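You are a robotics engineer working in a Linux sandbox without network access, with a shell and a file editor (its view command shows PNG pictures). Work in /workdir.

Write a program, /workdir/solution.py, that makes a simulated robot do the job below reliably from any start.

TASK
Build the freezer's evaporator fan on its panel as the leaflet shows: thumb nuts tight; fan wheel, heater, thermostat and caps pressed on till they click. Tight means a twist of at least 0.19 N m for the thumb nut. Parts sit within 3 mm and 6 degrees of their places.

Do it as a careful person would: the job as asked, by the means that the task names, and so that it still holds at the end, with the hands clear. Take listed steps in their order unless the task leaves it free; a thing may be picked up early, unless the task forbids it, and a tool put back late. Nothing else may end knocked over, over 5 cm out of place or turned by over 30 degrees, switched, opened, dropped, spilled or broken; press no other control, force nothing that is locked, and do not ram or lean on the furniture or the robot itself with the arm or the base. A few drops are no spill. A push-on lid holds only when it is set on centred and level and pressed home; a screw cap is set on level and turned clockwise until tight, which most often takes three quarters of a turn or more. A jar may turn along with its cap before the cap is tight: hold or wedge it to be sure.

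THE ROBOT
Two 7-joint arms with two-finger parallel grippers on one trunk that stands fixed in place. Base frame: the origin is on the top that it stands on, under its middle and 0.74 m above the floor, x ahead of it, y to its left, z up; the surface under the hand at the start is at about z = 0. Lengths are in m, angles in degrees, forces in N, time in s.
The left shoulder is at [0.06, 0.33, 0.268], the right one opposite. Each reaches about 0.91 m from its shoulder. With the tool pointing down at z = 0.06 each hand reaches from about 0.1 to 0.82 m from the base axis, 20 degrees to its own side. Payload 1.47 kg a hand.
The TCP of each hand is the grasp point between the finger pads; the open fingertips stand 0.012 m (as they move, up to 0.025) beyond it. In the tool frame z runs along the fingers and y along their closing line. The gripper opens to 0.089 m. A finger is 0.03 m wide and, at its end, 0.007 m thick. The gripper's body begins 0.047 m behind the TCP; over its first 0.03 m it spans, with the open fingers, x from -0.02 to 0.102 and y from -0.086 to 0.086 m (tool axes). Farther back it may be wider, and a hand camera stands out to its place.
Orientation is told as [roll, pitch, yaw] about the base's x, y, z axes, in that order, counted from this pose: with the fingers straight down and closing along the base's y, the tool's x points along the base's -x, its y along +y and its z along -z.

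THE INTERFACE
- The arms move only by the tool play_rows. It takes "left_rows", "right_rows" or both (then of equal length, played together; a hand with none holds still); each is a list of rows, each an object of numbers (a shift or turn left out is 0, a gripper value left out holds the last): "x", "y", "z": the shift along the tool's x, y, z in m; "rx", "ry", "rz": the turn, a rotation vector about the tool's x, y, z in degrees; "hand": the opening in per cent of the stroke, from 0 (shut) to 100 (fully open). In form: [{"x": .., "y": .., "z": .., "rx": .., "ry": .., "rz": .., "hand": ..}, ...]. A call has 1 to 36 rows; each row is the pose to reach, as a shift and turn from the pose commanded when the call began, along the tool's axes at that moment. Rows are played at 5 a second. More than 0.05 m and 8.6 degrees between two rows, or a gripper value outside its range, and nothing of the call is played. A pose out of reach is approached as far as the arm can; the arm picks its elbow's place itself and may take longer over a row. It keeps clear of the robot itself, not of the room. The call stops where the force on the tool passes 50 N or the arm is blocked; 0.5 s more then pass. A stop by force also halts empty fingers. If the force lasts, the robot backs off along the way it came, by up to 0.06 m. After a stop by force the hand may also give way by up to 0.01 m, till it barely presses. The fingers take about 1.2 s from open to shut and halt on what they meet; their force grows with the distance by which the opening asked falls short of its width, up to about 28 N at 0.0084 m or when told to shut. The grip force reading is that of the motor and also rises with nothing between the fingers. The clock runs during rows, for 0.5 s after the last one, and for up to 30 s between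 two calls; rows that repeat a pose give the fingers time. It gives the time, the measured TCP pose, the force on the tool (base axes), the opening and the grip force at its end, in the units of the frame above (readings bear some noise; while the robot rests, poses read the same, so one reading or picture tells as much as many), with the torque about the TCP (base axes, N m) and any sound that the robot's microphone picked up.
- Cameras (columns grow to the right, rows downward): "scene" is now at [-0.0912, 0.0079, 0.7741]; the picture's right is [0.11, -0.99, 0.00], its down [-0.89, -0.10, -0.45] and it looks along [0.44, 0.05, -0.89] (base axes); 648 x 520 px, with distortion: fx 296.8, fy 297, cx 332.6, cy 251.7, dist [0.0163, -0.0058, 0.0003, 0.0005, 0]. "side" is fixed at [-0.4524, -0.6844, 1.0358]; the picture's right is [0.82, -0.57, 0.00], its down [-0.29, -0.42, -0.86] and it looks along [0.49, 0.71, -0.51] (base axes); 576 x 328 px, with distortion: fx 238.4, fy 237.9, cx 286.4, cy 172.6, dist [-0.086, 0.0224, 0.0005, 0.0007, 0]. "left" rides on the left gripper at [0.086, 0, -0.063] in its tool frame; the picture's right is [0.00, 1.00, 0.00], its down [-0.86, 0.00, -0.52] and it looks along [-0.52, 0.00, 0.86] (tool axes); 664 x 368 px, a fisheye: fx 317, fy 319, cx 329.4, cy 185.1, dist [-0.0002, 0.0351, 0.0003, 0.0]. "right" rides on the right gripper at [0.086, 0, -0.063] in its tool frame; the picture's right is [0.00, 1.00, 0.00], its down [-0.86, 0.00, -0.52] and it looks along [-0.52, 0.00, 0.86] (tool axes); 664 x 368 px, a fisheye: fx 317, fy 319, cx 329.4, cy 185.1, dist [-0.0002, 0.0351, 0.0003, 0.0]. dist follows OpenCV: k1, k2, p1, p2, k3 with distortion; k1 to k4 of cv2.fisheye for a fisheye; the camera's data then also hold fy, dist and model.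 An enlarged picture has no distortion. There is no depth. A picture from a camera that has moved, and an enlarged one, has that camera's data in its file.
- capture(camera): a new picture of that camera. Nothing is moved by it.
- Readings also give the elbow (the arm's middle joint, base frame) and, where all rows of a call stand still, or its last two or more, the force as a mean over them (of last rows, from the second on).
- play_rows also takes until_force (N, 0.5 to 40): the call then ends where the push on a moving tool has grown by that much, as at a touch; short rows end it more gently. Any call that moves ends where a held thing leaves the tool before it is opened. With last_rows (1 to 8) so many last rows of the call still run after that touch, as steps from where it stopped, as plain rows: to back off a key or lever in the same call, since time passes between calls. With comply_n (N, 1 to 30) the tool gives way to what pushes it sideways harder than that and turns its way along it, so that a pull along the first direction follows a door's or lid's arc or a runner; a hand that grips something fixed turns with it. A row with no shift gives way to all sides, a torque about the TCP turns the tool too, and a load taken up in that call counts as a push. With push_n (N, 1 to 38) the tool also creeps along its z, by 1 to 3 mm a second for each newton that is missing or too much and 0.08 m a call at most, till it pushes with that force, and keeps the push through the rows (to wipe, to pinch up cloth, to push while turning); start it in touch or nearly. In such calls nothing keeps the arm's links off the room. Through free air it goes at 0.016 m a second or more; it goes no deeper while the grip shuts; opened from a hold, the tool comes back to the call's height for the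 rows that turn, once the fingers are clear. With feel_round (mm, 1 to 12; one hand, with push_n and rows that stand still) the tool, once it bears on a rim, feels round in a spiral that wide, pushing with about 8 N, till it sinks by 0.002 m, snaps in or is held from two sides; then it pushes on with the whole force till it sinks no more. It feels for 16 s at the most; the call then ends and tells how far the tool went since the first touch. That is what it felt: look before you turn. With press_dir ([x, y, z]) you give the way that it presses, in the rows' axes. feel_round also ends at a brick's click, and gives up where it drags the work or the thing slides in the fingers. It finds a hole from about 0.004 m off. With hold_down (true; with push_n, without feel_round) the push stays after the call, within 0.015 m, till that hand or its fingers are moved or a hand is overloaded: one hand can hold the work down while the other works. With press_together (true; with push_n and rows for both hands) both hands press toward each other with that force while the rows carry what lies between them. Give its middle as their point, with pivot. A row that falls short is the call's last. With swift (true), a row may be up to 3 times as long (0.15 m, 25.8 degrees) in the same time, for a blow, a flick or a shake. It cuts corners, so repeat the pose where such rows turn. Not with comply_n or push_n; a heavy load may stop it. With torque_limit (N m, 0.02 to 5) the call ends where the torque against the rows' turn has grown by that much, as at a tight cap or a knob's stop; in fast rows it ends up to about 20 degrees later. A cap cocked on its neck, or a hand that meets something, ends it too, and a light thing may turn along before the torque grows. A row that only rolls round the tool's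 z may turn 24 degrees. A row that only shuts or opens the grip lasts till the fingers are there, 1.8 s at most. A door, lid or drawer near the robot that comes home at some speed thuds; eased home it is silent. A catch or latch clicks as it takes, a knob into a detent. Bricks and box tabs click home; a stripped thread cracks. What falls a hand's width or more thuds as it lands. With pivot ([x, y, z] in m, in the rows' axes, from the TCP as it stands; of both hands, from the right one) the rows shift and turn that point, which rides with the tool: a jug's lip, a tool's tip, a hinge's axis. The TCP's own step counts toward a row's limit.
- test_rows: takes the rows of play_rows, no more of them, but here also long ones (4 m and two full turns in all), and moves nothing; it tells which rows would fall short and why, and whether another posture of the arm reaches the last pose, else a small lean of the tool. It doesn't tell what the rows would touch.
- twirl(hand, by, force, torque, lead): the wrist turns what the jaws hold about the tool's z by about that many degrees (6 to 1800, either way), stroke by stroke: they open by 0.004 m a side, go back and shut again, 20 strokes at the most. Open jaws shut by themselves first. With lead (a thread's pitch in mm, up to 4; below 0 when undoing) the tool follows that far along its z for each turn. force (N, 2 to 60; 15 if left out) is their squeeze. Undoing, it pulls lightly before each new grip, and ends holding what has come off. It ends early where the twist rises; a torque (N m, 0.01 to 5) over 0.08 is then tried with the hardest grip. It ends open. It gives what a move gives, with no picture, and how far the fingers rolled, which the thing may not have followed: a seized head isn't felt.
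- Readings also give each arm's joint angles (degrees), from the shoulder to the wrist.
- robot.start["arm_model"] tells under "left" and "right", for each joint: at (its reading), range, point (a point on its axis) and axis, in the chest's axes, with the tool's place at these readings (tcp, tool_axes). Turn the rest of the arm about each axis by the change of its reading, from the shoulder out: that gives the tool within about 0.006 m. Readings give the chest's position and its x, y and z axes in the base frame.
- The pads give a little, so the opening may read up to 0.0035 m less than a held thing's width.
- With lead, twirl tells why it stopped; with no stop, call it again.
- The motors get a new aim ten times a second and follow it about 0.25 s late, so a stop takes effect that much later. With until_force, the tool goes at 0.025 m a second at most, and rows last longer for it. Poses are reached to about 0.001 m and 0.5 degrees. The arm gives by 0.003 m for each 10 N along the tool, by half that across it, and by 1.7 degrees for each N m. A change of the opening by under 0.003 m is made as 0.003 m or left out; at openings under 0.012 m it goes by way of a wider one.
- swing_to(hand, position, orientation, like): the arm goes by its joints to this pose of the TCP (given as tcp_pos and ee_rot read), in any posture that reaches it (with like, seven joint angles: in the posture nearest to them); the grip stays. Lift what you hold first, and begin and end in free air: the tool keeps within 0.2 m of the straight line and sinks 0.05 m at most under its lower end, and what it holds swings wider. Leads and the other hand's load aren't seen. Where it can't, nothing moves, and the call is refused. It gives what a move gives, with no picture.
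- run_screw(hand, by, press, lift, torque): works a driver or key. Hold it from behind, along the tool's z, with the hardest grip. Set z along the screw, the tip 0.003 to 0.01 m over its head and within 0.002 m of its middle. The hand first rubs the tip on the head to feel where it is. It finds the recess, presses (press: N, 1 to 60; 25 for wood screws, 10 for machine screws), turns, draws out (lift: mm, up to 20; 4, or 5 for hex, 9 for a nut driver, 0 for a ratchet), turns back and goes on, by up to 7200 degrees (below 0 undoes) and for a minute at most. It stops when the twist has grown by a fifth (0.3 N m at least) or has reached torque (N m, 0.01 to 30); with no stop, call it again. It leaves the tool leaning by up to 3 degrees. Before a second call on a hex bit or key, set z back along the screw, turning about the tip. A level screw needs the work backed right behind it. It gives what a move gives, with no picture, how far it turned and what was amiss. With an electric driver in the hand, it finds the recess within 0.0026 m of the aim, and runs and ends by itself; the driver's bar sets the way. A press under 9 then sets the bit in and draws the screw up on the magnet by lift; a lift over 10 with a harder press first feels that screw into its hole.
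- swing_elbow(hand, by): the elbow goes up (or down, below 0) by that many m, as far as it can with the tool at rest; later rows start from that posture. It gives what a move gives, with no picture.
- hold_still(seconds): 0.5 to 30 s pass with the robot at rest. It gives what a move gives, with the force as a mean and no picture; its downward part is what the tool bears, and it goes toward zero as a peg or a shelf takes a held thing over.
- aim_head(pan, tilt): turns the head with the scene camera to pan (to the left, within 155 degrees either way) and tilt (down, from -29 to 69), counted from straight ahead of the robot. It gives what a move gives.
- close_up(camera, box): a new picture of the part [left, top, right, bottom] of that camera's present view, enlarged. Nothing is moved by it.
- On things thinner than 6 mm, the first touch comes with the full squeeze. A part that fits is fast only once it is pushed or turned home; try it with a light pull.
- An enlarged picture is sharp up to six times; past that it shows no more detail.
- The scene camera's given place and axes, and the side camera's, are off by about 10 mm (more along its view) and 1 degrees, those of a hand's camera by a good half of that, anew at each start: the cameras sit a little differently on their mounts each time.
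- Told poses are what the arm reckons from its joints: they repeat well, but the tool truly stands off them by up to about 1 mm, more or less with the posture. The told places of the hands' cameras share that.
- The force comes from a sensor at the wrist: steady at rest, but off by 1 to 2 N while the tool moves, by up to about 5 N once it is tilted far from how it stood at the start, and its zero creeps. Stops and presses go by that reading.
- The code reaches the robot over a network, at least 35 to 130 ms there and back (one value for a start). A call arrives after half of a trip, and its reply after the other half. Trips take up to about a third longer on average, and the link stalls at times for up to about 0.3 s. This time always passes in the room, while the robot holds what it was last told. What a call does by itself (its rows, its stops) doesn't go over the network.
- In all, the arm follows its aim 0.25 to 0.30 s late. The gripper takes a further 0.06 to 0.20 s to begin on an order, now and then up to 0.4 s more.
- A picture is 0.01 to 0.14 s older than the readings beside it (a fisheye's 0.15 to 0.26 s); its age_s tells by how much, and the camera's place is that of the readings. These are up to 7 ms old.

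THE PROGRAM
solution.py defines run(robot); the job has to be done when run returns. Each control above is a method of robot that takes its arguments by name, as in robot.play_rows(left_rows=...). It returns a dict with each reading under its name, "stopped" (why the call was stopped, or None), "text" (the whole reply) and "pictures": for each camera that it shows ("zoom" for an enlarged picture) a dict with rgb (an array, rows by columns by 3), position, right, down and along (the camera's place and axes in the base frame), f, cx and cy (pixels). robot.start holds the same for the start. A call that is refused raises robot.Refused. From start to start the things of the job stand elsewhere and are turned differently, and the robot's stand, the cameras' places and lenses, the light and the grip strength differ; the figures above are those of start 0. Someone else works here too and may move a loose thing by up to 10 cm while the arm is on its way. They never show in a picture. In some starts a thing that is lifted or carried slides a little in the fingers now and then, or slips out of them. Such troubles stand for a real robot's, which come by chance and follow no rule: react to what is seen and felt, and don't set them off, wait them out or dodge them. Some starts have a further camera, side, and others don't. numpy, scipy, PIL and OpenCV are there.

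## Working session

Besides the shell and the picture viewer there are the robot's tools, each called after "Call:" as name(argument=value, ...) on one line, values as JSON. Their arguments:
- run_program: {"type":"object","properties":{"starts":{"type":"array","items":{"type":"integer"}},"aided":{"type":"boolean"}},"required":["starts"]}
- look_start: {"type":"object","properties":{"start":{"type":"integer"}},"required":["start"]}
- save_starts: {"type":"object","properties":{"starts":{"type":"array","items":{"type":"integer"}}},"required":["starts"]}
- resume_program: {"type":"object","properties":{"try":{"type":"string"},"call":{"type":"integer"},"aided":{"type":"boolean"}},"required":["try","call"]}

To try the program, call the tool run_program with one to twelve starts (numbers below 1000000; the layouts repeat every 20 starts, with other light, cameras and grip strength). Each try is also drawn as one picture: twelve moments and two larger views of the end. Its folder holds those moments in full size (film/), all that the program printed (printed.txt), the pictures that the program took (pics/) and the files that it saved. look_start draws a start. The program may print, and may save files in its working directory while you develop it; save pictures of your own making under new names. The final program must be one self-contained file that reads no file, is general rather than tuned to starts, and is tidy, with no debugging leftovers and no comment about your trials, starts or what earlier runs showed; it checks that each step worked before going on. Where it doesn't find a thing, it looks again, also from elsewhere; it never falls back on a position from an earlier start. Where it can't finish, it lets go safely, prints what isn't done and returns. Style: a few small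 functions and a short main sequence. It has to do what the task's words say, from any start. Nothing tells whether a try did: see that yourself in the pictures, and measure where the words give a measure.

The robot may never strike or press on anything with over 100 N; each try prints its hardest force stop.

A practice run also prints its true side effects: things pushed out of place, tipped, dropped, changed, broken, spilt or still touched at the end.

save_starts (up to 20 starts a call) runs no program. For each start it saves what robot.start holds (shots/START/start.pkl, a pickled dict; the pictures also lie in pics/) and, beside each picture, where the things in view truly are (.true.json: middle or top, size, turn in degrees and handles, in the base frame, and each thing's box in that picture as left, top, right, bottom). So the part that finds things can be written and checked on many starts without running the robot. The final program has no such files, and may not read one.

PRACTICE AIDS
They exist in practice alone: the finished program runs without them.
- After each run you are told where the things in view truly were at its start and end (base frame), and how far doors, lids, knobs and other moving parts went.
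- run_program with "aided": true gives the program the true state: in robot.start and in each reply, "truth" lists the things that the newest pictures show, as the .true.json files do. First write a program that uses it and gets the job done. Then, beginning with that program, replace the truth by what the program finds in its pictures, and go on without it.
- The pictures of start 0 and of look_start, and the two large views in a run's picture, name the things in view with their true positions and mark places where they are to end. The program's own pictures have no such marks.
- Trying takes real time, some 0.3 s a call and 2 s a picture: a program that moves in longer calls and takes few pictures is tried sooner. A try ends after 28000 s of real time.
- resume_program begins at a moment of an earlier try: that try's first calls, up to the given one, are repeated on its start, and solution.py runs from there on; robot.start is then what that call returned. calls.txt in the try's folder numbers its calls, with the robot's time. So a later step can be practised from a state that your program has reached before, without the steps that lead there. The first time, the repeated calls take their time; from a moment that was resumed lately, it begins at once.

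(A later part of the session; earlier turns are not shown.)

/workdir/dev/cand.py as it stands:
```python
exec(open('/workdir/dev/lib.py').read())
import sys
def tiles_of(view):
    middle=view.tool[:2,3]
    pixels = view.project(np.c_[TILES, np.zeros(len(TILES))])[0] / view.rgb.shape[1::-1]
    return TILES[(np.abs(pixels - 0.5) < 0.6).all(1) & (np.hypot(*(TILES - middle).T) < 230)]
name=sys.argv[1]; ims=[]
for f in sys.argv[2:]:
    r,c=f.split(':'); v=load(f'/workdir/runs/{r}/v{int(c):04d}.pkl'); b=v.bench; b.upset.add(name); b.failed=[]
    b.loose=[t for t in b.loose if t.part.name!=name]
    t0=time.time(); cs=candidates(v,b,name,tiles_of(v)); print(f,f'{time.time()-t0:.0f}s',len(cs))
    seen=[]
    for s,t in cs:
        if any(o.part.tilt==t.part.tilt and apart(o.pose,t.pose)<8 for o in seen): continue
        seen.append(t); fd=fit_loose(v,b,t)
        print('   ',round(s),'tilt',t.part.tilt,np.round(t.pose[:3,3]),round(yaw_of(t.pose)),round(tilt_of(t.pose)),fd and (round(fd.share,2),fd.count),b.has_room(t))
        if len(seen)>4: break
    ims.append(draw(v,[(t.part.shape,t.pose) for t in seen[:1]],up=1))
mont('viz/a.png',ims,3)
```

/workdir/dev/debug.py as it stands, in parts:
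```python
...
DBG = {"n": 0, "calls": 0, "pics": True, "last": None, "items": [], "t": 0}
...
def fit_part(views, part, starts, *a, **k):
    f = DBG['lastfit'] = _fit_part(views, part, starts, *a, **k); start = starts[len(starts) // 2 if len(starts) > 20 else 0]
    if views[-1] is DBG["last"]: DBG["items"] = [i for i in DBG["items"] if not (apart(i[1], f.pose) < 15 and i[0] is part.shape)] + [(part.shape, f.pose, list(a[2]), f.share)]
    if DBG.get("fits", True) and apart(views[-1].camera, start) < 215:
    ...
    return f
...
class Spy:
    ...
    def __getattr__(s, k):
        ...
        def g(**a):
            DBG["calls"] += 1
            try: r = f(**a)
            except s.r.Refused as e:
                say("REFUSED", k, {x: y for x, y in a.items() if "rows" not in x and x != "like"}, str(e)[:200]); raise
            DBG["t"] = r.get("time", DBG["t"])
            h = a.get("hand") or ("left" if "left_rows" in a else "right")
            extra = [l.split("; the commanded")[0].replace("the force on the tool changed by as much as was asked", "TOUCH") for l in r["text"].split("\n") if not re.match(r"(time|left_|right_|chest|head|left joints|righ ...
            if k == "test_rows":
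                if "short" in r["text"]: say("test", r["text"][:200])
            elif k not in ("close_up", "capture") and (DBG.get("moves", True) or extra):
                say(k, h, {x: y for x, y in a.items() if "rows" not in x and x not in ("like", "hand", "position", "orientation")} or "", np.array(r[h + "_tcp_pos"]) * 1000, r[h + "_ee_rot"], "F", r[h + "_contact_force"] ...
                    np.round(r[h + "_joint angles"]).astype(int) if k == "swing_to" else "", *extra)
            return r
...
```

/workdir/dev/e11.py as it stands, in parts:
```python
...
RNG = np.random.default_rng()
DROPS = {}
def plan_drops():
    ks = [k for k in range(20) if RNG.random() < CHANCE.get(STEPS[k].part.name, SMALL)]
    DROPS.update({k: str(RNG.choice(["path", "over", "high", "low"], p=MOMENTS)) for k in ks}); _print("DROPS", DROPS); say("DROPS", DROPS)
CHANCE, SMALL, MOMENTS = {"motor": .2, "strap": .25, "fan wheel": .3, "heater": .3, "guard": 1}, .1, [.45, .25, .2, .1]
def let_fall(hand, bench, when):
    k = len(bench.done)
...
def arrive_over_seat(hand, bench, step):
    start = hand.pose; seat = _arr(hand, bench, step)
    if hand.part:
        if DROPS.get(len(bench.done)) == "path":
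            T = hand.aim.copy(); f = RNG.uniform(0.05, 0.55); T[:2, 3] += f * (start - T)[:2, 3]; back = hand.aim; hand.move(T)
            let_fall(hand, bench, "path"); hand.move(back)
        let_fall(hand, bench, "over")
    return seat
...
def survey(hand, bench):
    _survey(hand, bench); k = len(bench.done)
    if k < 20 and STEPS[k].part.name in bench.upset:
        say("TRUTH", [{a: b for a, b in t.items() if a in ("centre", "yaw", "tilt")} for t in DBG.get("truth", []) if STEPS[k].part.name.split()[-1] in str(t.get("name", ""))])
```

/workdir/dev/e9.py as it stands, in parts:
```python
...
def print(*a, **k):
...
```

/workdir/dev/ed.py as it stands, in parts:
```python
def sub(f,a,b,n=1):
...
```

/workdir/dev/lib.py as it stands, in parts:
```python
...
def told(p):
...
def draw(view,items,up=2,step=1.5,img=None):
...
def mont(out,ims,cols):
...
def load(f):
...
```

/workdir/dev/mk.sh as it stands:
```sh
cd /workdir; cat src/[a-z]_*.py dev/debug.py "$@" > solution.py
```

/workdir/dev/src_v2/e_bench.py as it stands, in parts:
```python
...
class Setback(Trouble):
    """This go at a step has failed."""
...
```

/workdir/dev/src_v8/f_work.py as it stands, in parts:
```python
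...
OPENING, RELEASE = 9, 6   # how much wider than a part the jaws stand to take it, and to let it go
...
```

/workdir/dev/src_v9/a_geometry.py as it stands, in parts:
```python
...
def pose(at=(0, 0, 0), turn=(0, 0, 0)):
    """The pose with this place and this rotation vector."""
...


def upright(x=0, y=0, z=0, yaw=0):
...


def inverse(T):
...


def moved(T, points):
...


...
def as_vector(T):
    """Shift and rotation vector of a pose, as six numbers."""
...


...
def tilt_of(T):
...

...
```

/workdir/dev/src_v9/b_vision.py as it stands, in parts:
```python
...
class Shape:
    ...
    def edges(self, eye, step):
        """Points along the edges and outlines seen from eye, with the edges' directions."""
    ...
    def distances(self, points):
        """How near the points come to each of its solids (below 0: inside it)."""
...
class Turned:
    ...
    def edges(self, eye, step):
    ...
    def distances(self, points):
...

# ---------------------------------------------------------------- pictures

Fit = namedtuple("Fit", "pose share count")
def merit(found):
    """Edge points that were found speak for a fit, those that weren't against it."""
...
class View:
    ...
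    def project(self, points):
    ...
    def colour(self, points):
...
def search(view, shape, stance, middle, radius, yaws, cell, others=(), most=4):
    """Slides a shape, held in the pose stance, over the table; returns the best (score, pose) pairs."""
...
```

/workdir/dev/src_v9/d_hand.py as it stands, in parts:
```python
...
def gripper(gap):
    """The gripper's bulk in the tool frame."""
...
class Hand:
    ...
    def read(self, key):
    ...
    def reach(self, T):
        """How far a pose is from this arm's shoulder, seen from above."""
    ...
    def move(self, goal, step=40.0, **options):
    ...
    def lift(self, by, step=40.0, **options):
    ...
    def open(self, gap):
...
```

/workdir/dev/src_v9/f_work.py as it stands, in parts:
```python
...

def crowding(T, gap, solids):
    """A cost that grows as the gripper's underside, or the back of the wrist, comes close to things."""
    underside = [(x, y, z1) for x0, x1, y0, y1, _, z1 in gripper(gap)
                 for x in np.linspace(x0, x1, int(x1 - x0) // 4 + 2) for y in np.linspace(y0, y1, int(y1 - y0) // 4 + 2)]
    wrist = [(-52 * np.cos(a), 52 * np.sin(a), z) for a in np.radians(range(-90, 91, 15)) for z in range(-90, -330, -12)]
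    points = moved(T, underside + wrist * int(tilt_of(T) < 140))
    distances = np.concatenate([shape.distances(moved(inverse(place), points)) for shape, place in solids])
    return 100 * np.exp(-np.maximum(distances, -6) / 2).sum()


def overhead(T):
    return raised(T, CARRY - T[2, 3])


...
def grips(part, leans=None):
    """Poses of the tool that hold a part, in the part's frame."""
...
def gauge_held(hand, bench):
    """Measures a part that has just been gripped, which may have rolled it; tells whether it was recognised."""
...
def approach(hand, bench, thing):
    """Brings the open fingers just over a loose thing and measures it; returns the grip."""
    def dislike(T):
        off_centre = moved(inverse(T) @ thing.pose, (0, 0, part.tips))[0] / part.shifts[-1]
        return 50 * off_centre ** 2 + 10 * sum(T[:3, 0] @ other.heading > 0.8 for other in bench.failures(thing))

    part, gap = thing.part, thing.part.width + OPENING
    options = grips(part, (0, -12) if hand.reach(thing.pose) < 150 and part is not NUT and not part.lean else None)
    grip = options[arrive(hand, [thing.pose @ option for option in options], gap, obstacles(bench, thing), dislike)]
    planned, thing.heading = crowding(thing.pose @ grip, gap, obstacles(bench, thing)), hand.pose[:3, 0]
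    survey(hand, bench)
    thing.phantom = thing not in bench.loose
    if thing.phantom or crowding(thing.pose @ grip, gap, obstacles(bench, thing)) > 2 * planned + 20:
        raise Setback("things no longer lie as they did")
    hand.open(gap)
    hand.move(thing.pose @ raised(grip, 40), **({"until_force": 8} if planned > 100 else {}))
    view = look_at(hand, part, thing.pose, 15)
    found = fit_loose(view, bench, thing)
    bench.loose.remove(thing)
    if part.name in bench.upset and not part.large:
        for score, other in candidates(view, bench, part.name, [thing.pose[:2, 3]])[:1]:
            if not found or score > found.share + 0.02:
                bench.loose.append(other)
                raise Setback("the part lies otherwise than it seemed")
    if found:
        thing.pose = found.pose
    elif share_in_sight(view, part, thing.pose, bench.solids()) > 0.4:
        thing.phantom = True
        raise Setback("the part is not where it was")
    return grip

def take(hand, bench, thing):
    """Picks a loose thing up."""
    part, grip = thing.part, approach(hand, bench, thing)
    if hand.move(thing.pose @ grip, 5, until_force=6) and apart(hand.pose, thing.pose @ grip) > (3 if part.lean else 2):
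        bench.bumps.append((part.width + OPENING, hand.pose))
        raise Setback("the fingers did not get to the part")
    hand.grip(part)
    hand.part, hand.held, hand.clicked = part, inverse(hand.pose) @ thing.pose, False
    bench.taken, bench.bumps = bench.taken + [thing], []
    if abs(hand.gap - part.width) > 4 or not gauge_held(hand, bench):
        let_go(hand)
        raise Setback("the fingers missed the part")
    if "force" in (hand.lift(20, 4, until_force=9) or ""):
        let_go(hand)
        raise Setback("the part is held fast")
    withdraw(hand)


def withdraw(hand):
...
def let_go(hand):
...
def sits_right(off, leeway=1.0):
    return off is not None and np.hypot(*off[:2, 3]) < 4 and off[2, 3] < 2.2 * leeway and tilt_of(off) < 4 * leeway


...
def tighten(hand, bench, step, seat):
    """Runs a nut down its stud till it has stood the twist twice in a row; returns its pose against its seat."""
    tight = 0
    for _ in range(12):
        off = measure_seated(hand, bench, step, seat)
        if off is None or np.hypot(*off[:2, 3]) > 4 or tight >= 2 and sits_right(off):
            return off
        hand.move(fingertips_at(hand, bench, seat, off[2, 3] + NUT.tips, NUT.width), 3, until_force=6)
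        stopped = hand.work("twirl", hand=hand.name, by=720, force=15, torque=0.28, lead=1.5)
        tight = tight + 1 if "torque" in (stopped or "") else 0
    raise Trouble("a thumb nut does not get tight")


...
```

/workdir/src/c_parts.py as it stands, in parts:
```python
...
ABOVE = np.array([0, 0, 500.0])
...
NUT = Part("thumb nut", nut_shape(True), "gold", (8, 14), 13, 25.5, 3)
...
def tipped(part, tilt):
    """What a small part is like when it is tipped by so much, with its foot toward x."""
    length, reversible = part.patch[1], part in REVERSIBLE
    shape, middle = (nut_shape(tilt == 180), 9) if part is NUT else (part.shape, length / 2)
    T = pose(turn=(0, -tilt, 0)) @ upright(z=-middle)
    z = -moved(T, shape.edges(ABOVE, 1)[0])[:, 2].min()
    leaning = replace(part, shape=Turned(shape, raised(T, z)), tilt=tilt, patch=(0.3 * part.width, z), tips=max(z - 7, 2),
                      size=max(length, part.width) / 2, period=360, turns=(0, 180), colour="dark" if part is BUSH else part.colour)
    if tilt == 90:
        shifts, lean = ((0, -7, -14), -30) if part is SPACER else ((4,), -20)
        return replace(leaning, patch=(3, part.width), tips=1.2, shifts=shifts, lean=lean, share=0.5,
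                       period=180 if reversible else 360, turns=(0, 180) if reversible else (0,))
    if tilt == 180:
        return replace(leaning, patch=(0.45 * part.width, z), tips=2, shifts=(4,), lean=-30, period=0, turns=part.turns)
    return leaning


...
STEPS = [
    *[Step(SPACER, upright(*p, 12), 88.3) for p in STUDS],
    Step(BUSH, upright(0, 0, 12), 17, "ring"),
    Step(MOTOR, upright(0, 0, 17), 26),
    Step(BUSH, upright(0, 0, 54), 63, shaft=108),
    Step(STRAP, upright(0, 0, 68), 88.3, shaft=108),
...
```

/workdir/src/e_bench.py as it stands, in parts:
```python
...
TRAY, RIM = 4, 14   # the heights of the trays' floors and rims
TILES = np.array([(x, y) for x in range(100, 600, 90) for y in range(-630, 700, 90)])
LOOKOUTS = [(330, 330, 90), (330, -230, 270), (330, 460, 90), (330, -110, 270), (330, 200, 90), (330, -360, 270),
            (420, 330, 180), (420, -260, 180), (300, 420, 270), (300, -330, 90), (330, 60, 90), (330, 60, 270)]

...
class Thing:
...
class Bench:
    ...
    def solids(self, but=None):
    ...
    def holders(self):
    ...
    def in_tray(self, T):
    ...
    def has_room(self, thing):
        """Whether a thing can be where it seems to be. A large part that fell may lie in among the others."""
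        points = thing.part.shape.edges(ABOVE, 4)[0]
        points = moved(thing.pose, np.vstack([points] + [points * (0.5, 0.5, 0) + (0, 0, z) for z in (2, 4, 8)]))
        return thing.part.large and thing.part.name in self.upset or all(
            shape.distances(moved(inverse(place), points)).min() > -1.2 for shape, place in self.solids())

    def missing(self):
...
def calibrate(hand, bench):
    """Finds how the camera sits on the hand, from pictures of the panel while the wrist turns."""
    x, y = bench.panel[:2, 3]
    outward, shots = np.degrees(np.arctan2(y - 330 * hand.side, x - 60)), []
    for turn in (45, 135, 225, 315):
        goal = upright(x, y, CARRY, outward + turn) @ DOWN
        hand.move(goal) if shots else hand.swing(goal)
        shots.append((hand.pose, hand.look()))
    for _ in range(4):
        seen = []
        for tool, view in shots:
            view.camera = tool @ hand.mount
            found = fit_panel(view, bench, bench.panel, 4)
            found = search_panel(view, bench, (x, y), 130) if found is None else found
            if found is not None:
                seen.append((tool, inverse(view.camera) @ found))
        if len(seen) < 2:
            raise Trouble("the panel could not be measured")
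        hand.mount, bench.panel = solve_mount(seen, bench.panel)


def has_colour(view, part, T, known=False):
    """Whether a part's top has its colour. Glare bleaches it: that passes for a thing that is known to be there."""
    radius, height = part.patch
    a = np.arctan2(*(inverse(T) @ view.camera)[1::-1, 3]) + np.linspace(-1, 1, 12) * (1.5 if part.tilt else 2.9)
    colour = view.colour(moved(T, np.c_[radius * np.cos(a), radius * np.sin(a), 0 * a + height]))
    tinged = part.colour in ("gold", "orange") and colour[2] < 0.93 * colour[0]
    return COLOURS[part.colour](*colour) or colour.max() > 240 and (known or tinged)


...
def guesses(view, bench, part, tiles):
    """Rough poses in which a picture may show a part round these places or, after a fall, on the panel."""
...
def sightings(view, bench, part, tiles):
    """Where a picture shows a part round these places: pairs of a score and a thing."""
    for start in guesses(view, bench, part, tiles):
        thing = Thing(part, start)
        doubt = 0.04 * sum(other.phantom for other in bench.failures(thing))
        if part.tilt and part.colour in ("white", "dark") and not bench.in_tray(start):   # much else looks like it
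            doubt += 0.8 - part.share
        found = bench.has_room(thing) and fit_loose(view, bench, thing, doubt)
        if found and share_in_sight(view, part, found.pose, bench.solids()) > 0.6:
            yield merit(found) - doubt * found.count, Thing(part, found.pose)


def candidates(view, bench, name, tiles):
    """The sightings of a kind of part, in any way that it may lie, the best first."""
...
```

View /workdir/viz/a.png

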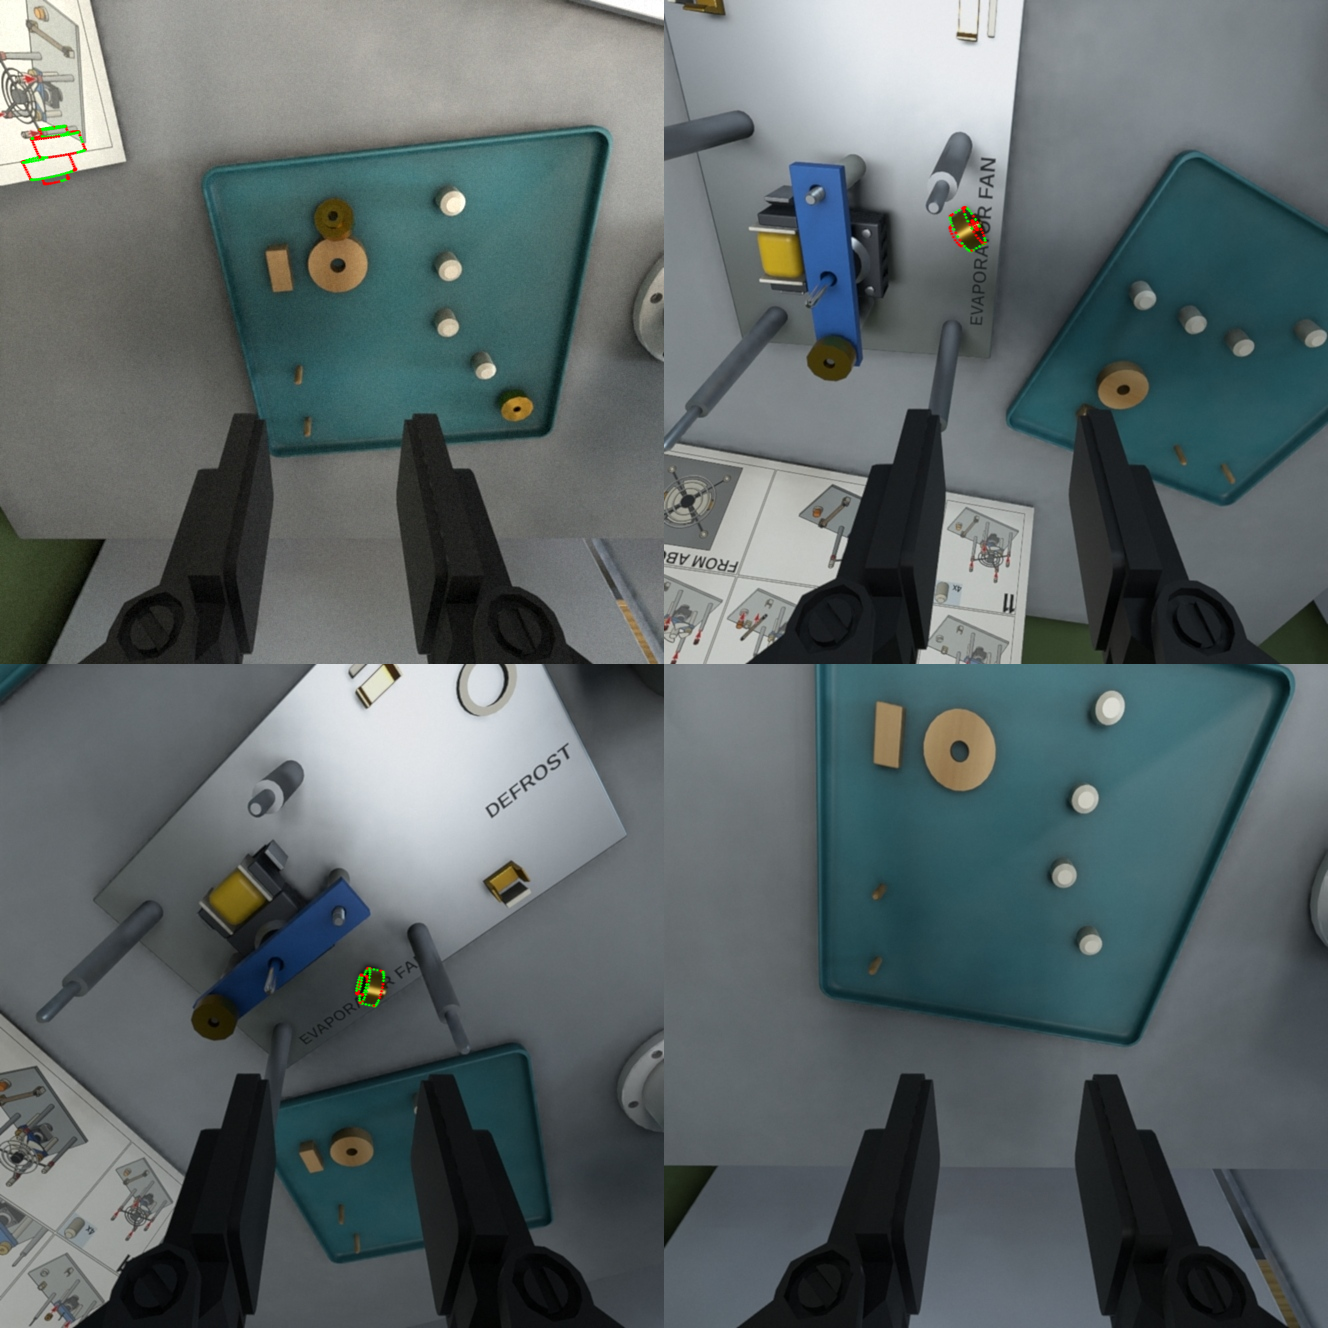

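```bash
cd /workdir && cat > /tmp/t3.py <<'E'
exec(open('/workdir/dev/lib.py').read())
import json
ims=[]
for s in (0,3,5,9):
    st=pickle.load(open(f'shots/{s}/start.pkl','rb')); p=st['pictures']['scene']
    cam=told(p); K=np.array([[p['f'],0,p['cx']],[0,p.get('fy',p['f']),p['cy']],[0,0,1]])
    xs,ys=np.meshgrid(np.arange(900,-200,-3.),np.arange(900,-900,-3.),indexing='ij')
    P=moved(inverse(cam),np.c_[xs.ravel(),ys.ravel(),0*xs.ravel()])
    px=cv2.projectPoints(P,np.zeros(3),np.zeros(3),K,np.array(p['dist']))[0].reshape(*xs.shape,2).astype(np.float32)
    im=cv2.remap(np.ascontiguousarray(p['rgb'][...,::-1]),px,None,cv2.INTER_LINEAR)
    for x in range(0,900,200): cv2.line(im,(0,(900-x)//3),(600,(900-x)//3),(0,255,255),1); cv2.putText(im,str(x),(2,(900-x)//3-2),0,.4,(0,255,255))
    for y in range(-800,900,200): cv2.line(im,((900-y)//3,0),((900-y)//3,400),(0,255,255),1); cv2.putText(im,str(y),((900-y)//3+2,12),0,.4,(0,255,255))
    ims.append(im)
mont('viz/a.png',ims,2)
E
ls shots | tr '\n' ' '; python3 /tmp/t3.py
```

```text
0 1 10 11 12 13 14 15 16 17 18 19 2 3 4 5 6 7 8 9 
```

View /workdir/viz/a.png

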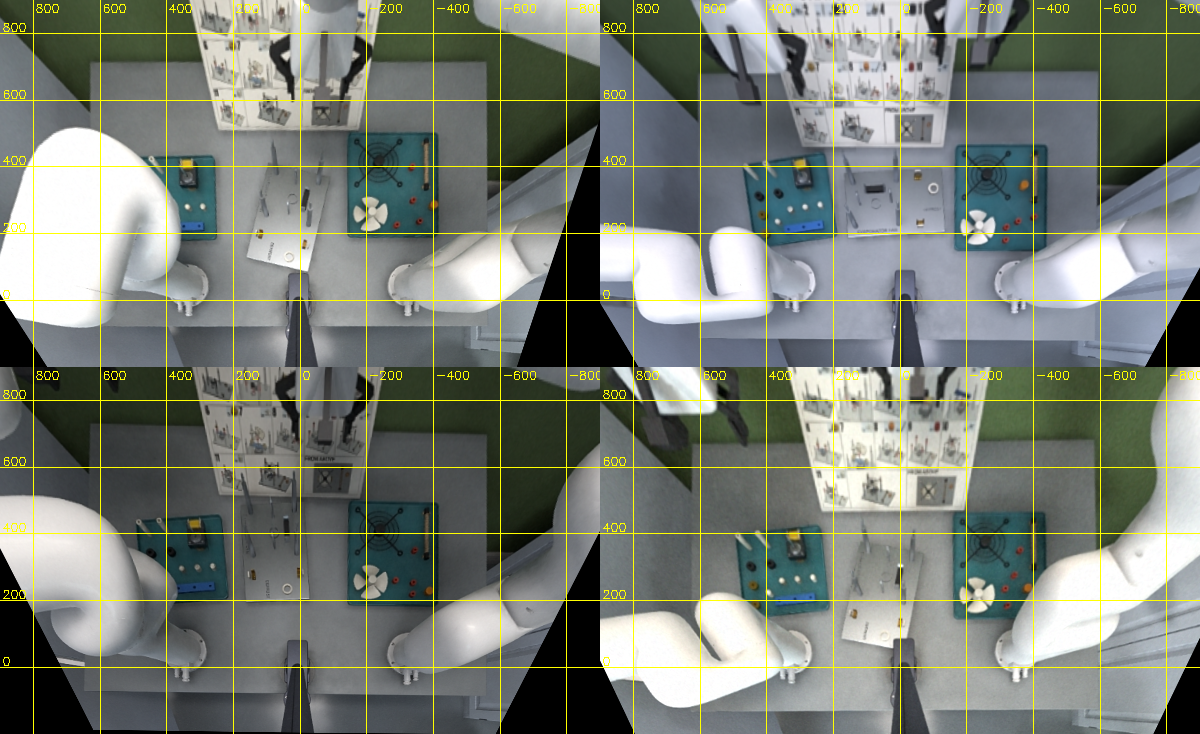

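```bash
cd /workdir && cat > /tmp/p2.py <<'E'
exec(open('/workdir/dev/ed.py').read())
C,E_,F,G='src/c_parts.py','src/e_bench.py','src/f_work.py','src/g_main.py'
sub(E_,'range(100, 600, 90) for y in range(-630, 700, 90)','range(10, 700, 90) for y in range(-630, 700, 90)')
sub(E_,'(330, 60, 90), (330, 60, 270)]','(330, 60, 90), (330, 60, 270),\n            (250, 60, 180), (450, 430, 20), (450, -380, 340), (250, 520, 180), (250, -480, 180)]')
sub(E_,'tinged = part.colour in ("gold", "orange") and colour','tinged = part.colour in ("gold", "orange") and not part.tilt and colour')
sub(E_,'''        return thing.part.large and thing.part.name in self.upset or all(
            shape.distances(moved(inverse(place), points)).min() > -1.2 for shape, place in self.solids())
''','''        solids, depth = (self.solids() + self.holders(), 3) if thing.part.tilt else (self.solids(), 1.2)
        return thing.part.large and thing.part.name in self.upset or distances(points, solids).min() > -depth
''')
sub('src/b_vision.py','''# ---------------------------------------------------------------- pictures
''','''def distances(points, solids):
    """How near the points come to each solid of these (shape, pose) pairs."""
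    return np.concatenate([shape.distances(moved(inverse(place), points)) for shape, place in solids])


# ---------------------------------------------------------------- pictures
''')
sub(C,'lean=lean, share=0.5,','lean=lean, share=0.45,')
s=open(F).read()
a,b=s.index('def crowding('),s.index('def overhead(')
s=s[:a]+'''def nearness(points, solids):
    """A cost that grows as the points come close to things."""
    return 100 * np.exp(-np.maximum(distances(points, solids), -6) / 2).sum()


def crowding(T, gap, solids):
    """The nearness of the gripper's underside and, where it leans, of its upper edges and the back of the wrist."""
    leaning = tilt_of(T) < 170
    hull = [(x, y, z) for x0, x1, y0, y1, z0, z1 in gripper(gap) for z in (z1, z0)[:1 + leaning]
            for x in np.linspace(x0, x1, int(x1 - x0) // 4 + 2) for y in np.linspace(y0, y1, int(y1 - y0) // 4 + 2)]
    wrist = [(52 * np.cos(a), 52 * np.sin(a), z) for a in np.radians(range(0, 360, 15)) for z in range(-90, -330, -12)]
    return nearness(moved(T, hull + wrist * int(leaning)), solids)


def way_out(bench, thing):
    """The sideways slide after which a fallen thing is best lifted out from among the others."""
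    def cost(slide):
        path = np.vstack([np.linspace((0, 0, 3), slide, 8), np.linspace(slide, slide + (0, 0, 140), 36)])
        return nearness((points + path[:, None]).reshape(-1, 3), bench.solids()) + 2 * np.linalg.norm(slide)

    points = moved(thing.pose, thing.part.shape.edges(ABOVE, 4)[0])
    return min((moved(upright(yaw=a), (r, 0, 3)) for r in (0, 15, 30, 50) for a in range(0, 360 if r else 1, 45)), key=cost)


'''+s[b:]
open(F,'w').write(s)
sub(F,'**({"until_force": 8} if planned > 100 else {}))','**({"until_force": 8} if planned > 100 or upset else {}))')
sub(F,'    part, gap = thing.part, thing.part.width + OPENING\n    options = grips(part, (0, -12) if hand.reach(thing.pose) < 150 and part is not NUT and not part.lean else None)',
      '    part, gap, upset = thing.part, thing.part.width + OPENING, thing.part.name in bench.upset\n    options = grips(part, (0, -12) if hand.reach(thing.pose) < 150 and part is not NUT and not part.lean else None)')
sub(F,'''    if part.name in bench.upset and not part.large:
        for score, other in candidates(view, bench, part.name, [thing.pose[:2, 3]])[:1]:
            if not found or score > found.share + 0.02:
''','''    if upset and not part.large:
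        for score, other in candidates(view, bench, part.name, [thing.pose[:2, 3]])[:1]:
            if not found or score > 1.1 * merit(found):
''')
sub(F,'''    if abs(hand.gap - part.width) > 4 or not gauge_held(hand, bench):
        let_go(hand)
        raise Setback("the fingers missed the part")
    if "force" in (hand.lift(20, 4, until_force=9) or ""):
        let_go(hand)
        raise Setback("the part is held fast")
    withdraw(hand)
''','''    if abs(hand.gap - part.width) > 4 or not (gauge_held(hand, bench) or part.tilt):
        let_go(hand)
        raise Setback("the fingers missed the part")
    fallen = part.name in bench.upset
    for shift in (way_out(bench, thing), (0, 0, max(20, 190 - hand.aim[2, 3]))) if fallen else [(0, 0, 20)]:
        if "force" in (hand.move(pose(shift) @ hand.aim, 4, until_force=9) or ""):
            let_go(hand)
            raise Setback("the part is held fast")
    withdraw(hand)
''')
sub(F,'np.hypot(*off[:2, 3]) < 4 and off[2, 3] < 2.2 * leeway','np.hypot(*off[:2, 3]) < 4 and -3 < off[2, 3] < 2.2 * leeway')
sub(F,'if off is None or np.hypot(*off[:2, 3]) > 4 or tight','if off is None or np.hypot(*off[:2, 3]) > 4 or off[2, 3] < -3 or tight')
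E
python3 /tmp/p2.py; grep -h "SEATED" runs/040_*/log.txt runs/042*/log.txt | grep -v none | python3 -c "
import sys,re,collections
d=collections.defaultdict(list)
for l in sys.stdin:
    m=re.search(r'SEATED (.*?) \[(.*?)\]',l); d[m[1]].append(float(m[2].split()[2]))
for k,v in d.items(): print(k,len(v),min(v),max(v))
"; sh dev/lg.sh 043_start8 305 400 150 | grep -v "fit P" | head -70
```

```text
spacer 30 -0.64 1.06
bush 30 -0.51 0.23
motor 15 -0.6 -0.1
strap 16 0.08 1.94
thumb nut 180 -0.53 5.96
fan wheel 15 -0.5 -0.09
thermostat 18 0.05 1.07
heater 15 -0.54 0.93
grommet 60 -0.44 0.31
guard 14 -0.09 0.4
cap 56 -1.13 0.91
[305] [368.4 36.1 244.9] [0.4, 0.2, 134.7] F [-0.3, -0.3, -0.2] gap 31.9 
[305] PRINT thumb nut: the part slipped out of the fingers
[306] [368.4 36.1 244.8] [0.4, 0.2, 134.7] F [-0.3, -0.4, -0.1] gap 34.9 
[307] swing_to [368.4 35.1 244.9] [0.1, -0.2, 134.8] F [-0.2, -0.3, -0.3] gap 34.9 [45 -9 -1 123 0 65 -2]
[308] CROWD 20
[310] uf5 [368.5 35.4 130. ] [0.1, -0.3, 134.7] F [-0.2, -0.4, 0.0] gap 34.9 
[312] fit thumb nut 0.13/282 [369.21 35.42 76.83 -0.04 -0.06 134.58] d [0.47 -0.39 -0.25 -0.01 -0.04 -0. ]
[312] fit thumb nut 0.21/314 [367.68 37.12 90.21 -19.05 4.64 134.42] d [-1.07 1.31 4.13 -9.16 -12.37 0.83]
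[312] SEATED thumb nut none
[312] PRINT thumb nut: the part is not on its seat
[313] [368.5 36.2 245.2] [0.0, 0.1, 134.8] F [-0.4, -0.4, -0.2] gap 34.9 
[314] SEEN thumb nut lean 0 period 0 0.91@[386. -18. 11.]
[314] SEEN thumb nut lean -30 period 0 0.67@[385. -18. 11.]
[314] TRUTH [{'centre': [0.385, -0.017, 0.019], 'yaw': 6.0, 'tilt': 180}, {'centre': [0.377, 0.127, 0.084], 'yaw': -67.0, 'tilt': 0}]
[315] swing_to [383.3 -22.3 244.9] [-0.2, -0.1, -120.0] F [-0.3, -0.2, 0.0] gap 34.9 [40 1 8 113 0 66 108]
[316] CROWD 13
[317] TRUTH [{'centre': [0.385, -0.017, 0.019], 'yaw': 6.0, 'tilt': 180}, {'centre': [0.377, 0.127, 0.084], 'yaw': -67.0, 'tilt': 0}]
[318] [383.3 -22. 244.7] [-0.2, -0.1, -120.0] F [-0.2, -0.3, -0.1] gap 34.9 
[319] [382.3 -21.2 78. ] [-0.2, -0.1, -120.0] F [-0.3, -0.2, -0.2] gap 34.9 
[320] fit thumb nut 0.85/281 [384.51 -18.25 7.25 0.04 0.03 -0. ] d [-0.57 -1.16 -3.01 0.04 0.03 -0. ]
[320] fit thumb nut 0.85/281 [384.51 -18.25 7.26 0.04 0.03 -0. ] d [-1.56 -2.08 -4.14 0.04 0.03 -0. ]
[320] SEEN thumb nut lean 0 period 0 0.85@[385. -18. 7.]
[320] fit thumb nut~ 0.32/300 [386.63 -13.96 8.57 0.01 0.01 -113.15] d [-0.86 -2.05 -2.83 0.01 -0. 0.97]
[320] fit thumb nut~ 0.26/308 [384.69 -14.21 8.12 0. 0. -34.23] d [-2.81 -2.3 -3.28 0. 0. -10.11]
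[320] fit thumb nut~ 0.33/455 [386.97 -13.07 9.41 0.01 -0.02 68.72] d [-0.52 -1.16 -1.99 0.02 -0.01 2.84]
[320] fit thumb nut~ 0.21/388 [387.69 -12.09 12.4 -0.01 0. 161.74] d [0.2 -0.18 1. -0. -0.01 5.86]
[320] fit thumb nut~ 0.25/317 [385.89 -5.35 10.31 0. 0. -37.24] d [-0.18 -0.54 -1.09 0. 0. -0.77]
[320] fit thumb nut~ 0.19/464 [385.75 -4.88 11.63 0. -0. 51.11] d [-0.32 -0.08 0.23 0. -0. -2.42]
[320] fit thumb nut~ 0.30/358 [386.47 -4.56 11.45 0.05 -0.02 141.24] d [0.4 0.25 0.05 0.02 0.03 -2.29]
[320] fit thumb nut~ 0.17/338 [386.55 -5.94 12.81 0. 0. -132.36] d [0.48 -1.13 1.41 0. -0. -5.89]
[320] fit thumb nut~ 0.93/433 [384.83 -17.74 12.12 -0.02 0.02 0. ] d [0.18 -0.15 0.72 -0.02 0.02 0. ]
[320] SEEN thumb nut lean -30 period 0 0.75@[385. -18. 12.]
[321] uf6 [382.1 -22.7 36.6] [-0.1, -0.1, -120.0] F [-1.1, -0.3, 2.5] gap 34.9 
[322] [382.2 -23.1 37. ] [0.0, -0.1, -119.9] F [-0.5, -0.3, 3.3] gap 25.2 
[323] fit thumb nut 0.83/279 [384.82 -18.57 7.71 0.08 0.05 -0. ] d [0.31 -0.32 0.46 0.04 0.03 -0. ]
[324] uf9 [382. -22.6 55. ] [-0.1, -0.1, -120.0] F [-0.3, -0.5, -0.7] gap 25.2 
[325] [382.4 -22.4 245.2] [-0.1, -0.1, -120.0] F [-0.4, -0.5, -0.6] gap 24.8 
[326] swing_to [369.4 41.4 245.5] [0.1, 0.0, 84.6] F [-0.3, -0.3, -0.5] gap 24.8 [40 -9 3 124 1 65 -53]
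[327] CROWD 9
[328] fit thumb nut 0.87/315 [368.82 36.13 216.22 -0.15 -0.26 -155.5 ] d [-0.01 -0.02 -0.01 -0.06 0.04 -0. ]
[330] [369.1 41. 145.5] [0.1, -0.1, 84.6] F [-0.4, -0.3, -0.5] gap 24.8 
[331] fit thumb nut 0.89/315 [368.51 35.66 116.3 -0.14 -0.23 -155.5 ] d [-0.01 -0.12 0.09 -0.08 0.01 0. ]
[333] uf6 [369.1 41.2 121.9] [0.1, -0.1, 84.6] F [-0.2, -0.1, -0.3] gap 24.8 
[334] fit thumb nut 0.89/316 [368.5 35.83 92.74 -0.15 -0.21 -155.5 ] d [-0.01 -0.03 0.04 0.02 0.01 -0. ]
[336] uf6 [369.3 41.3 119.3] [0.1, -0.1, 84.6] F [0.0, 0.0, -0.7] gap 24.8 
[337] uf6 [369. 41.3 113.4] [0.1, -0.1, 84.6] F [-0.1, -0.3, -0.5] gap 24.8 
[338] uf6 [369.1 41.3 108.7] [0.1, -0.1, 84.6] F [-0.4, -0.1, -0.5] gap 24.8 
[339] uf6 [369.2 41.3 105.4] [0.1, -0.1, 84.6] F [-0.3, -0.4, -0.5] gap 24.8 
[339] HEIGHT thumb nut -0.84
[340] [369.2 41.3 105.3] [0.1, -0.1, 84.6] F [-0.3, -0.3, -0.2] gap 31.9 
[341] [369. 41.6 129.9] [0.1, -0.1, 84.6] F [-0.2, -0.2, -0.2] gap 31.9 
[343] fit thumb nut 0.37/300 [368.43 34.62 78.78 -0.03 -0.01 -155.4 ] d [-0.36 -1.33 1.73 -0.01 0.05 -0. ]
[343] fit thumb nut 0.99/168 [368.68 36.25 72.74 0.09 0.05 -155.4 ] d [-0.1 0.3 -13.3 0.05 -0.02 0. ]
[343] SEATED thumb nut [-0.03 -0.32 -4.3 -0.04 0.04 0. ] tool [-0.28 0.12 4.3 ]
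[344] uf6 [368.5 35.9 100.3] [0.1, -0.1, 84.6] F [-0.3, -0.1, -0.1] gap 31.9 
[345] twirl {'by': 720, 'force': 15, 'torque': 0.28, 'lead': 1.5} [368. 35.3 119.9] [-0.5, 0.2, 166.0] F [-1.2, -0.2, 1.3] gap 88.8 stopped: TOUCH fin
[347] fit thumb nut 0.36/302 [366.65 35.93 83.7 0.24 -0.21 -154.6 ] d [-0.42 -0.52 6.33 -0.23 -0.17 -0. ]
[347] fit thumb nut 0.95/180 [365.86 36.27 72.62 0.07 0.21 -154.6 ] d [-1.21 -0.19 -13.74 0.03 0.02 0. ]
[347] SEATED thumb nut [1.18 -0.34 -4.74 -0.04 -0. 0. ] tool [-1.15 0.52 4.73]
[348] uf6 [368.2 35.5 120.2] [0.0, -0.1, 166.0] F [-0.9, -0.8, 0.8] gap 88.8 r3 TOUCH
[349] twirl {'by': 720, 'force': 15, 'torque': 0.28, 'lead': 1.5} [367.1 46.4 131.7] [-2.6, -0.8, 166.0] F [-0.4, -0.4, -0.4] gap 0.0 fingers rolled: 
[351] fit thumb nut 0.49/225 [365.68 34.21 82.77 -0.04 -0.05 -154.54] d [-0.89 -0.22 5.54 0.02 0.02 -0. ]
[351] fit thumb nut 0.72/249 [366.49 34.08 74.34 -0.9 0.36 -154.53] d [-0.09 -0.35 -11.89 0.17 0.69 -0. ]
[351] SEATED thumb nut [0.23 0.28 -2.89 -0.45 -0.56 -0. ] tool [0.04 0.49 2.87]
[352] uf6 [367.1 40.2 115.6] [-1.4, -0.4, 166.0] F [-0.4, 0.0, 0.2] gap 0.0 r8 TOUCH
[353] twirl {'by': 720, 'force': 15, 'torque': 0.28, 'lead': 1.5} [367.2 40.1 115.6] [-1.3, -0.4, 166.0] F [-0.3, -0.3, -0.2] gap 0.0 fingers rolled: 
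[355] fit thumb nut 0.97/77 [366.46 33.83 73.19 0.18 -0.15 -154.56] d [-0.14 -0.59 -4.17 -0.06 -0.09 -0. ]
[355] SEATED thumb nut [0.38 0.47 -4.17 0.09 0.06 -0. ] tool [0.04 0.7 4.15]
[356] uf6 [367.2 39.7 115.5] [-0.9, -0.3, 166.0] F [-0.6, -0.5, 0.4] gap 0.0 r3 TOUCH
[357] twirl {'by': 720, 'force': 15, 'torque': 0.28, 'lead': 1.5} [367.3 39.8 115.5] [-0.9, -0.2, 166.0] F [-0.3, -0.5, 0.3] gap 0.0 fingers rolled: 0
```

```bash
cd /workdir && cat > /tmp/p3.py <<'E'
exec(open('/workdir/dev/ed.py').read())
C,E_,F,G='src/c_parts.py','src/e_bench.py','src/f_work.py','src/g_main.py'
sub(F,'''    fallen = part.name in bench.upset
    for shift in (way_out(bench, thing), (0, 0, max(20, 190 - hand.aim[2, 3]))) if fallen else [(0, 0, 20)]:
        if''','''    tangled = part.large and part.name in bench.upset and not bench.in_tray(thing.pose)
    for shift in (way_out(bench, thing), (0, 0, max(20, 200 - hand.aim[2, 3]))) if tangled else [(0, 0, 20)]:
        if''')
sub('dev/e11.py','''RNG.choice(["path", "over", "high", "low"], p=MOMENTS)''','''RNG.choice(["lift", "path", "over", "high", "low"], p=MOMENTS if k != 15 else [0, .55, .3, .1, .05])''')
sub('dev/e11.py','''{"motor": .2, "strap": .25, "fan wheel": .3, "heater": .3, "guard": 1}, .1, [.45, .25, .2, .1]''','''{"motor": .15, "strap": .15, "spacer": .15, "bush": .2, "thumb nut": .5, "fan wheel": .3, "thermostat": .5, "heater": .3, "guard": .9}, .25, [.2, .4, .2, .15, .05]''')
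sub('dev/e11.py','''    start = hand.pose; seat''','''    if hand.part and DROPS.get(len(bench.done)) == "lift":
        back = hand.aim; hand.lift(-RNG.uniform(0, 130)); let_fall(hand, bench, "lift"); hand.move(back)
    start = hand.pose; seat''')
open('/workdir/dev/e11.py','a').write('''_step2 = do_step
def do_step(hands, bench, step):
    try: _step2(hands, bench, step)
    except Trouble as e:
        k = len(bench.done); print("FAILED", k, e)
        if k < 6 or k == 15 or any(h.part for h in hands): raise
        bench.done.append(step); bench.loose = [t for t in bench.loose if t.part.name != step.part.name]
''')
sub('dev/e11.py','''[{a: b for a, b in t.items() if a in ("centre", "yaw", "tilt")} for t in DBG.get("truth", []) if STEPS[k].part.name.split()[-1] in str(t.get("name", ""))]''',
 '''*[f"{[round(1000 * c) for c in t['centre']]}/{t['tilt']}" for t in DBG.get("truth", []) if STEPS[k].part.name.split()[-1] in str(t.get("name", ""))]''')
sub('dev/debug.py','''if not re.match(r"(time|left_''','''if not re.match(r"(stops so far|time|left_''')
E
python3 /tmp/p3.py; sh dev/mk.sh dev/e9.py dev/e11.py; python3 -c "import ast;ast.parse(open('solution.py').read())"; python3 dev/cand.py "thumb nut" 043_start9:255 043_start2:297 043_start8:314 043_start8:320
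```

```text
043_start9:255 15s 1
    30 tilt 150 [347. 272.   3.] -72 0 (0.69, 84) True
043_start2:297 18s 1
    29 tilt 120 [297.  11.  50.] 4 0 (0.74, 72) True
043_start8:314 15s 4
    47 tilt 180 [385. -18.  11.] 0 0 (0.8, 93) True
    36 tilt 0 [386. -18.  11.] 0 0 (0.86, 64) True
    17 tilt 90 [419.  71.  50.] 175 0 (0.53, 73) True
043_start8:320 9s 2
    272 tilt 180 [385. -18.  12.] 0 0 (0.92, 433) True
    72 tilt 30 [386. -16.   8.] -117 0 (0.61, 217) True
```

```bash
cd /workdir && cat > /tmp/t1.py <<'E'
exec(open('/workdir/dev/lib.py').read())
ims=[]
st=tipped(NUT,90)
for c in (297,306,333):
    v=load(f'/workdir/runs/043_start2/v0{c}.pkl'); b=v.bench; b.loose=[t for t in b.loose if t.part.name!=NUT.name]
    gs=guesses(v,b,st,[(280,90)])
    for g in gs:
        if np.hypot(g[0,3]-256,g[1,3]-107)<8:
            fd=fit_part([v],st,[g],(3,3,1.5,.1,.1),3,b.solids()); print(c,as_vector(g),b.has_room(Thing(st,g)),round(fd.share,2),fd.count,as_vector(fd.pose),has_colour(v,st,fd.pose))
    fd=fit_part([v],st,[upright(256,107,11.4,y) for y in (-55,-45,-35)],(3,3,1.5,.1,.1),3,b.solids()); print('true',fd.share,as_vector(fd.pose),has_colour(v,st,fd.pose),v.colour(moved(fd.pose,[(0,0,25)])))
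    p=v.project(moved(fd.pose,[(0,0,11)]))[0][0].astype(int)
    im=draw(v,[(st.shape,fd.pose)],up=6,step=1.5)
    ims.append(cv2.getRectSubPix(im,(450,450),(float(p[0]*6),float(p[1]*6))))
mont('viz/a.png',ims,3)
E
python3 /tmp/t1.py
```

```text
297 [256.63 107.77  11.4    0.     0.   142.35] True 0.42 80 [257.11 107.18  11.44  -0.     0.   139.66] True
297 [ 256.63  107.77   11.4    -0.     -0.   -127.65] True 0.2 80 [ 257.33  108.16   11.49   -0.     -0.   -128.98] True
297 [256.63 107.77  11.4    0.     0.   -37.65] True 0.41 66 [256.53 107.38  11.17   0.     0.   -36.25] True
297 [256.63 107.77  11.4    0.     0.    52.35] True 0.29 66 [259.07 107.64  11.5   -0.     0.    52.04] True
true 0.4090909090909091 [256.45 107.32  11.2    0.     0.   -37.19] True [100.61  75.41  18.08]
306 [257.56 107.18  11.4    0.     0.   129.41] True 0.56 64 [256.97 105.56  11.05   0.    -0.   136.51] True
306 [ 257.56  107.18   11.4    -0.     -0.   -140.59] True 0.3 76 [ 256.15  108.09   11.62   -0.     -0.   -141.31] True
306 [257.56 107.18  11.4    0.     0.   -50.59] True 0.53 76 [257.01 105.51  11.08  -0.    -0.   -44.5 ] True
306 [257.56 107.18  11.4    0.     0.    39.41] True 0.28 58 [257.35 108.78  11.44  -0.     0.    43.44] True
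true 0.5131578947368421 [256.71 105.78  11.08  -0.    -0.   -45.53] True [83.45 63.16  4.89]
333 [257.57 106.57  11.4    0.     0.   142.35] True 0.47 78 [257.23 106.2   11.27   0.    -0.   135.17] True
333 [ 257.57  106.57   11.4    -0.     -0.   -127.65] True 0.16 80 [ 258.68  104.64   11.23    0.      0.   -135.64] True
333 [257.57 106.57  11.4    0.     0.   -37.65] True 0.46 78 [257.41 106.32  11.25  -0.    -0.   -45.36] True
333 [257.57 106.57  11.4    0.     0.    52.35] True 0.22 65 [257.83 107.96  11.51  -0.     0.    57.42] True
333 [ 254.64  112.42   11.4    -0.     -0.   -127.06] True 0.39 80 [ 254.53  112.78   11.16    0.      0.   -121.14] True
333 [254.64 112.42  11.4    0.     0.   -37.06] True 0.21 68 [255.48 112.55  11.5   -0.    -0.   -32.33] True
333 [254.64 112.42  11.4    0.     0.    52.94] True 0.42 64 [254.48 112.73  11.16  -0.     0.    58.54] True
333 [254.64 112.42  11.4    0.     0.   142.94] True 0.28 82 [254.85 110.73  11.33  -0.    -0.   149.11] True
true 0.44871794871794873 [257.38 106.3   11.29  -0.     0.   -45.33] True [91.34 69.28 11.94]
```

View /workdir/viz/a.png

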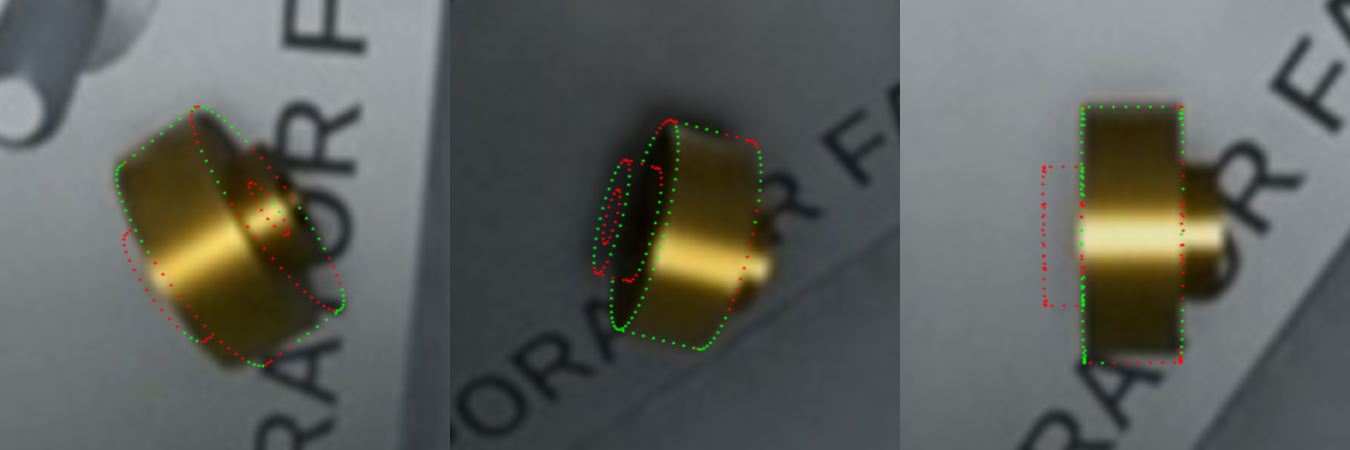

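```bash
cd /workdir && cat > /tmp/p4.py <<'E'
exec(open('/workdir/dev/ed.py').read())
C,E_,F,G='src/c_parts.py','src/e_bench.py','src/f_work.py','src/g_main.py'
sub(E_,'''        if part.tilt and part.colour in ("white", "dark") and not bench.in_tray(start):   # much else looks like it
            doubt += 0.8 - part.share
''','''        astray = part.tilt and part.colour in ("white", "dark") and not bench.in_tray(start)
        if astray or start[2, 3] > 30 and not part.large:   # much else looks like it there
            doubt += 0.78 - part.share
''')
E
python3 /tmp/p4.py; sh dev/mk.sh dev/e9.py dev/e11.py
```

```text
(no output)
```

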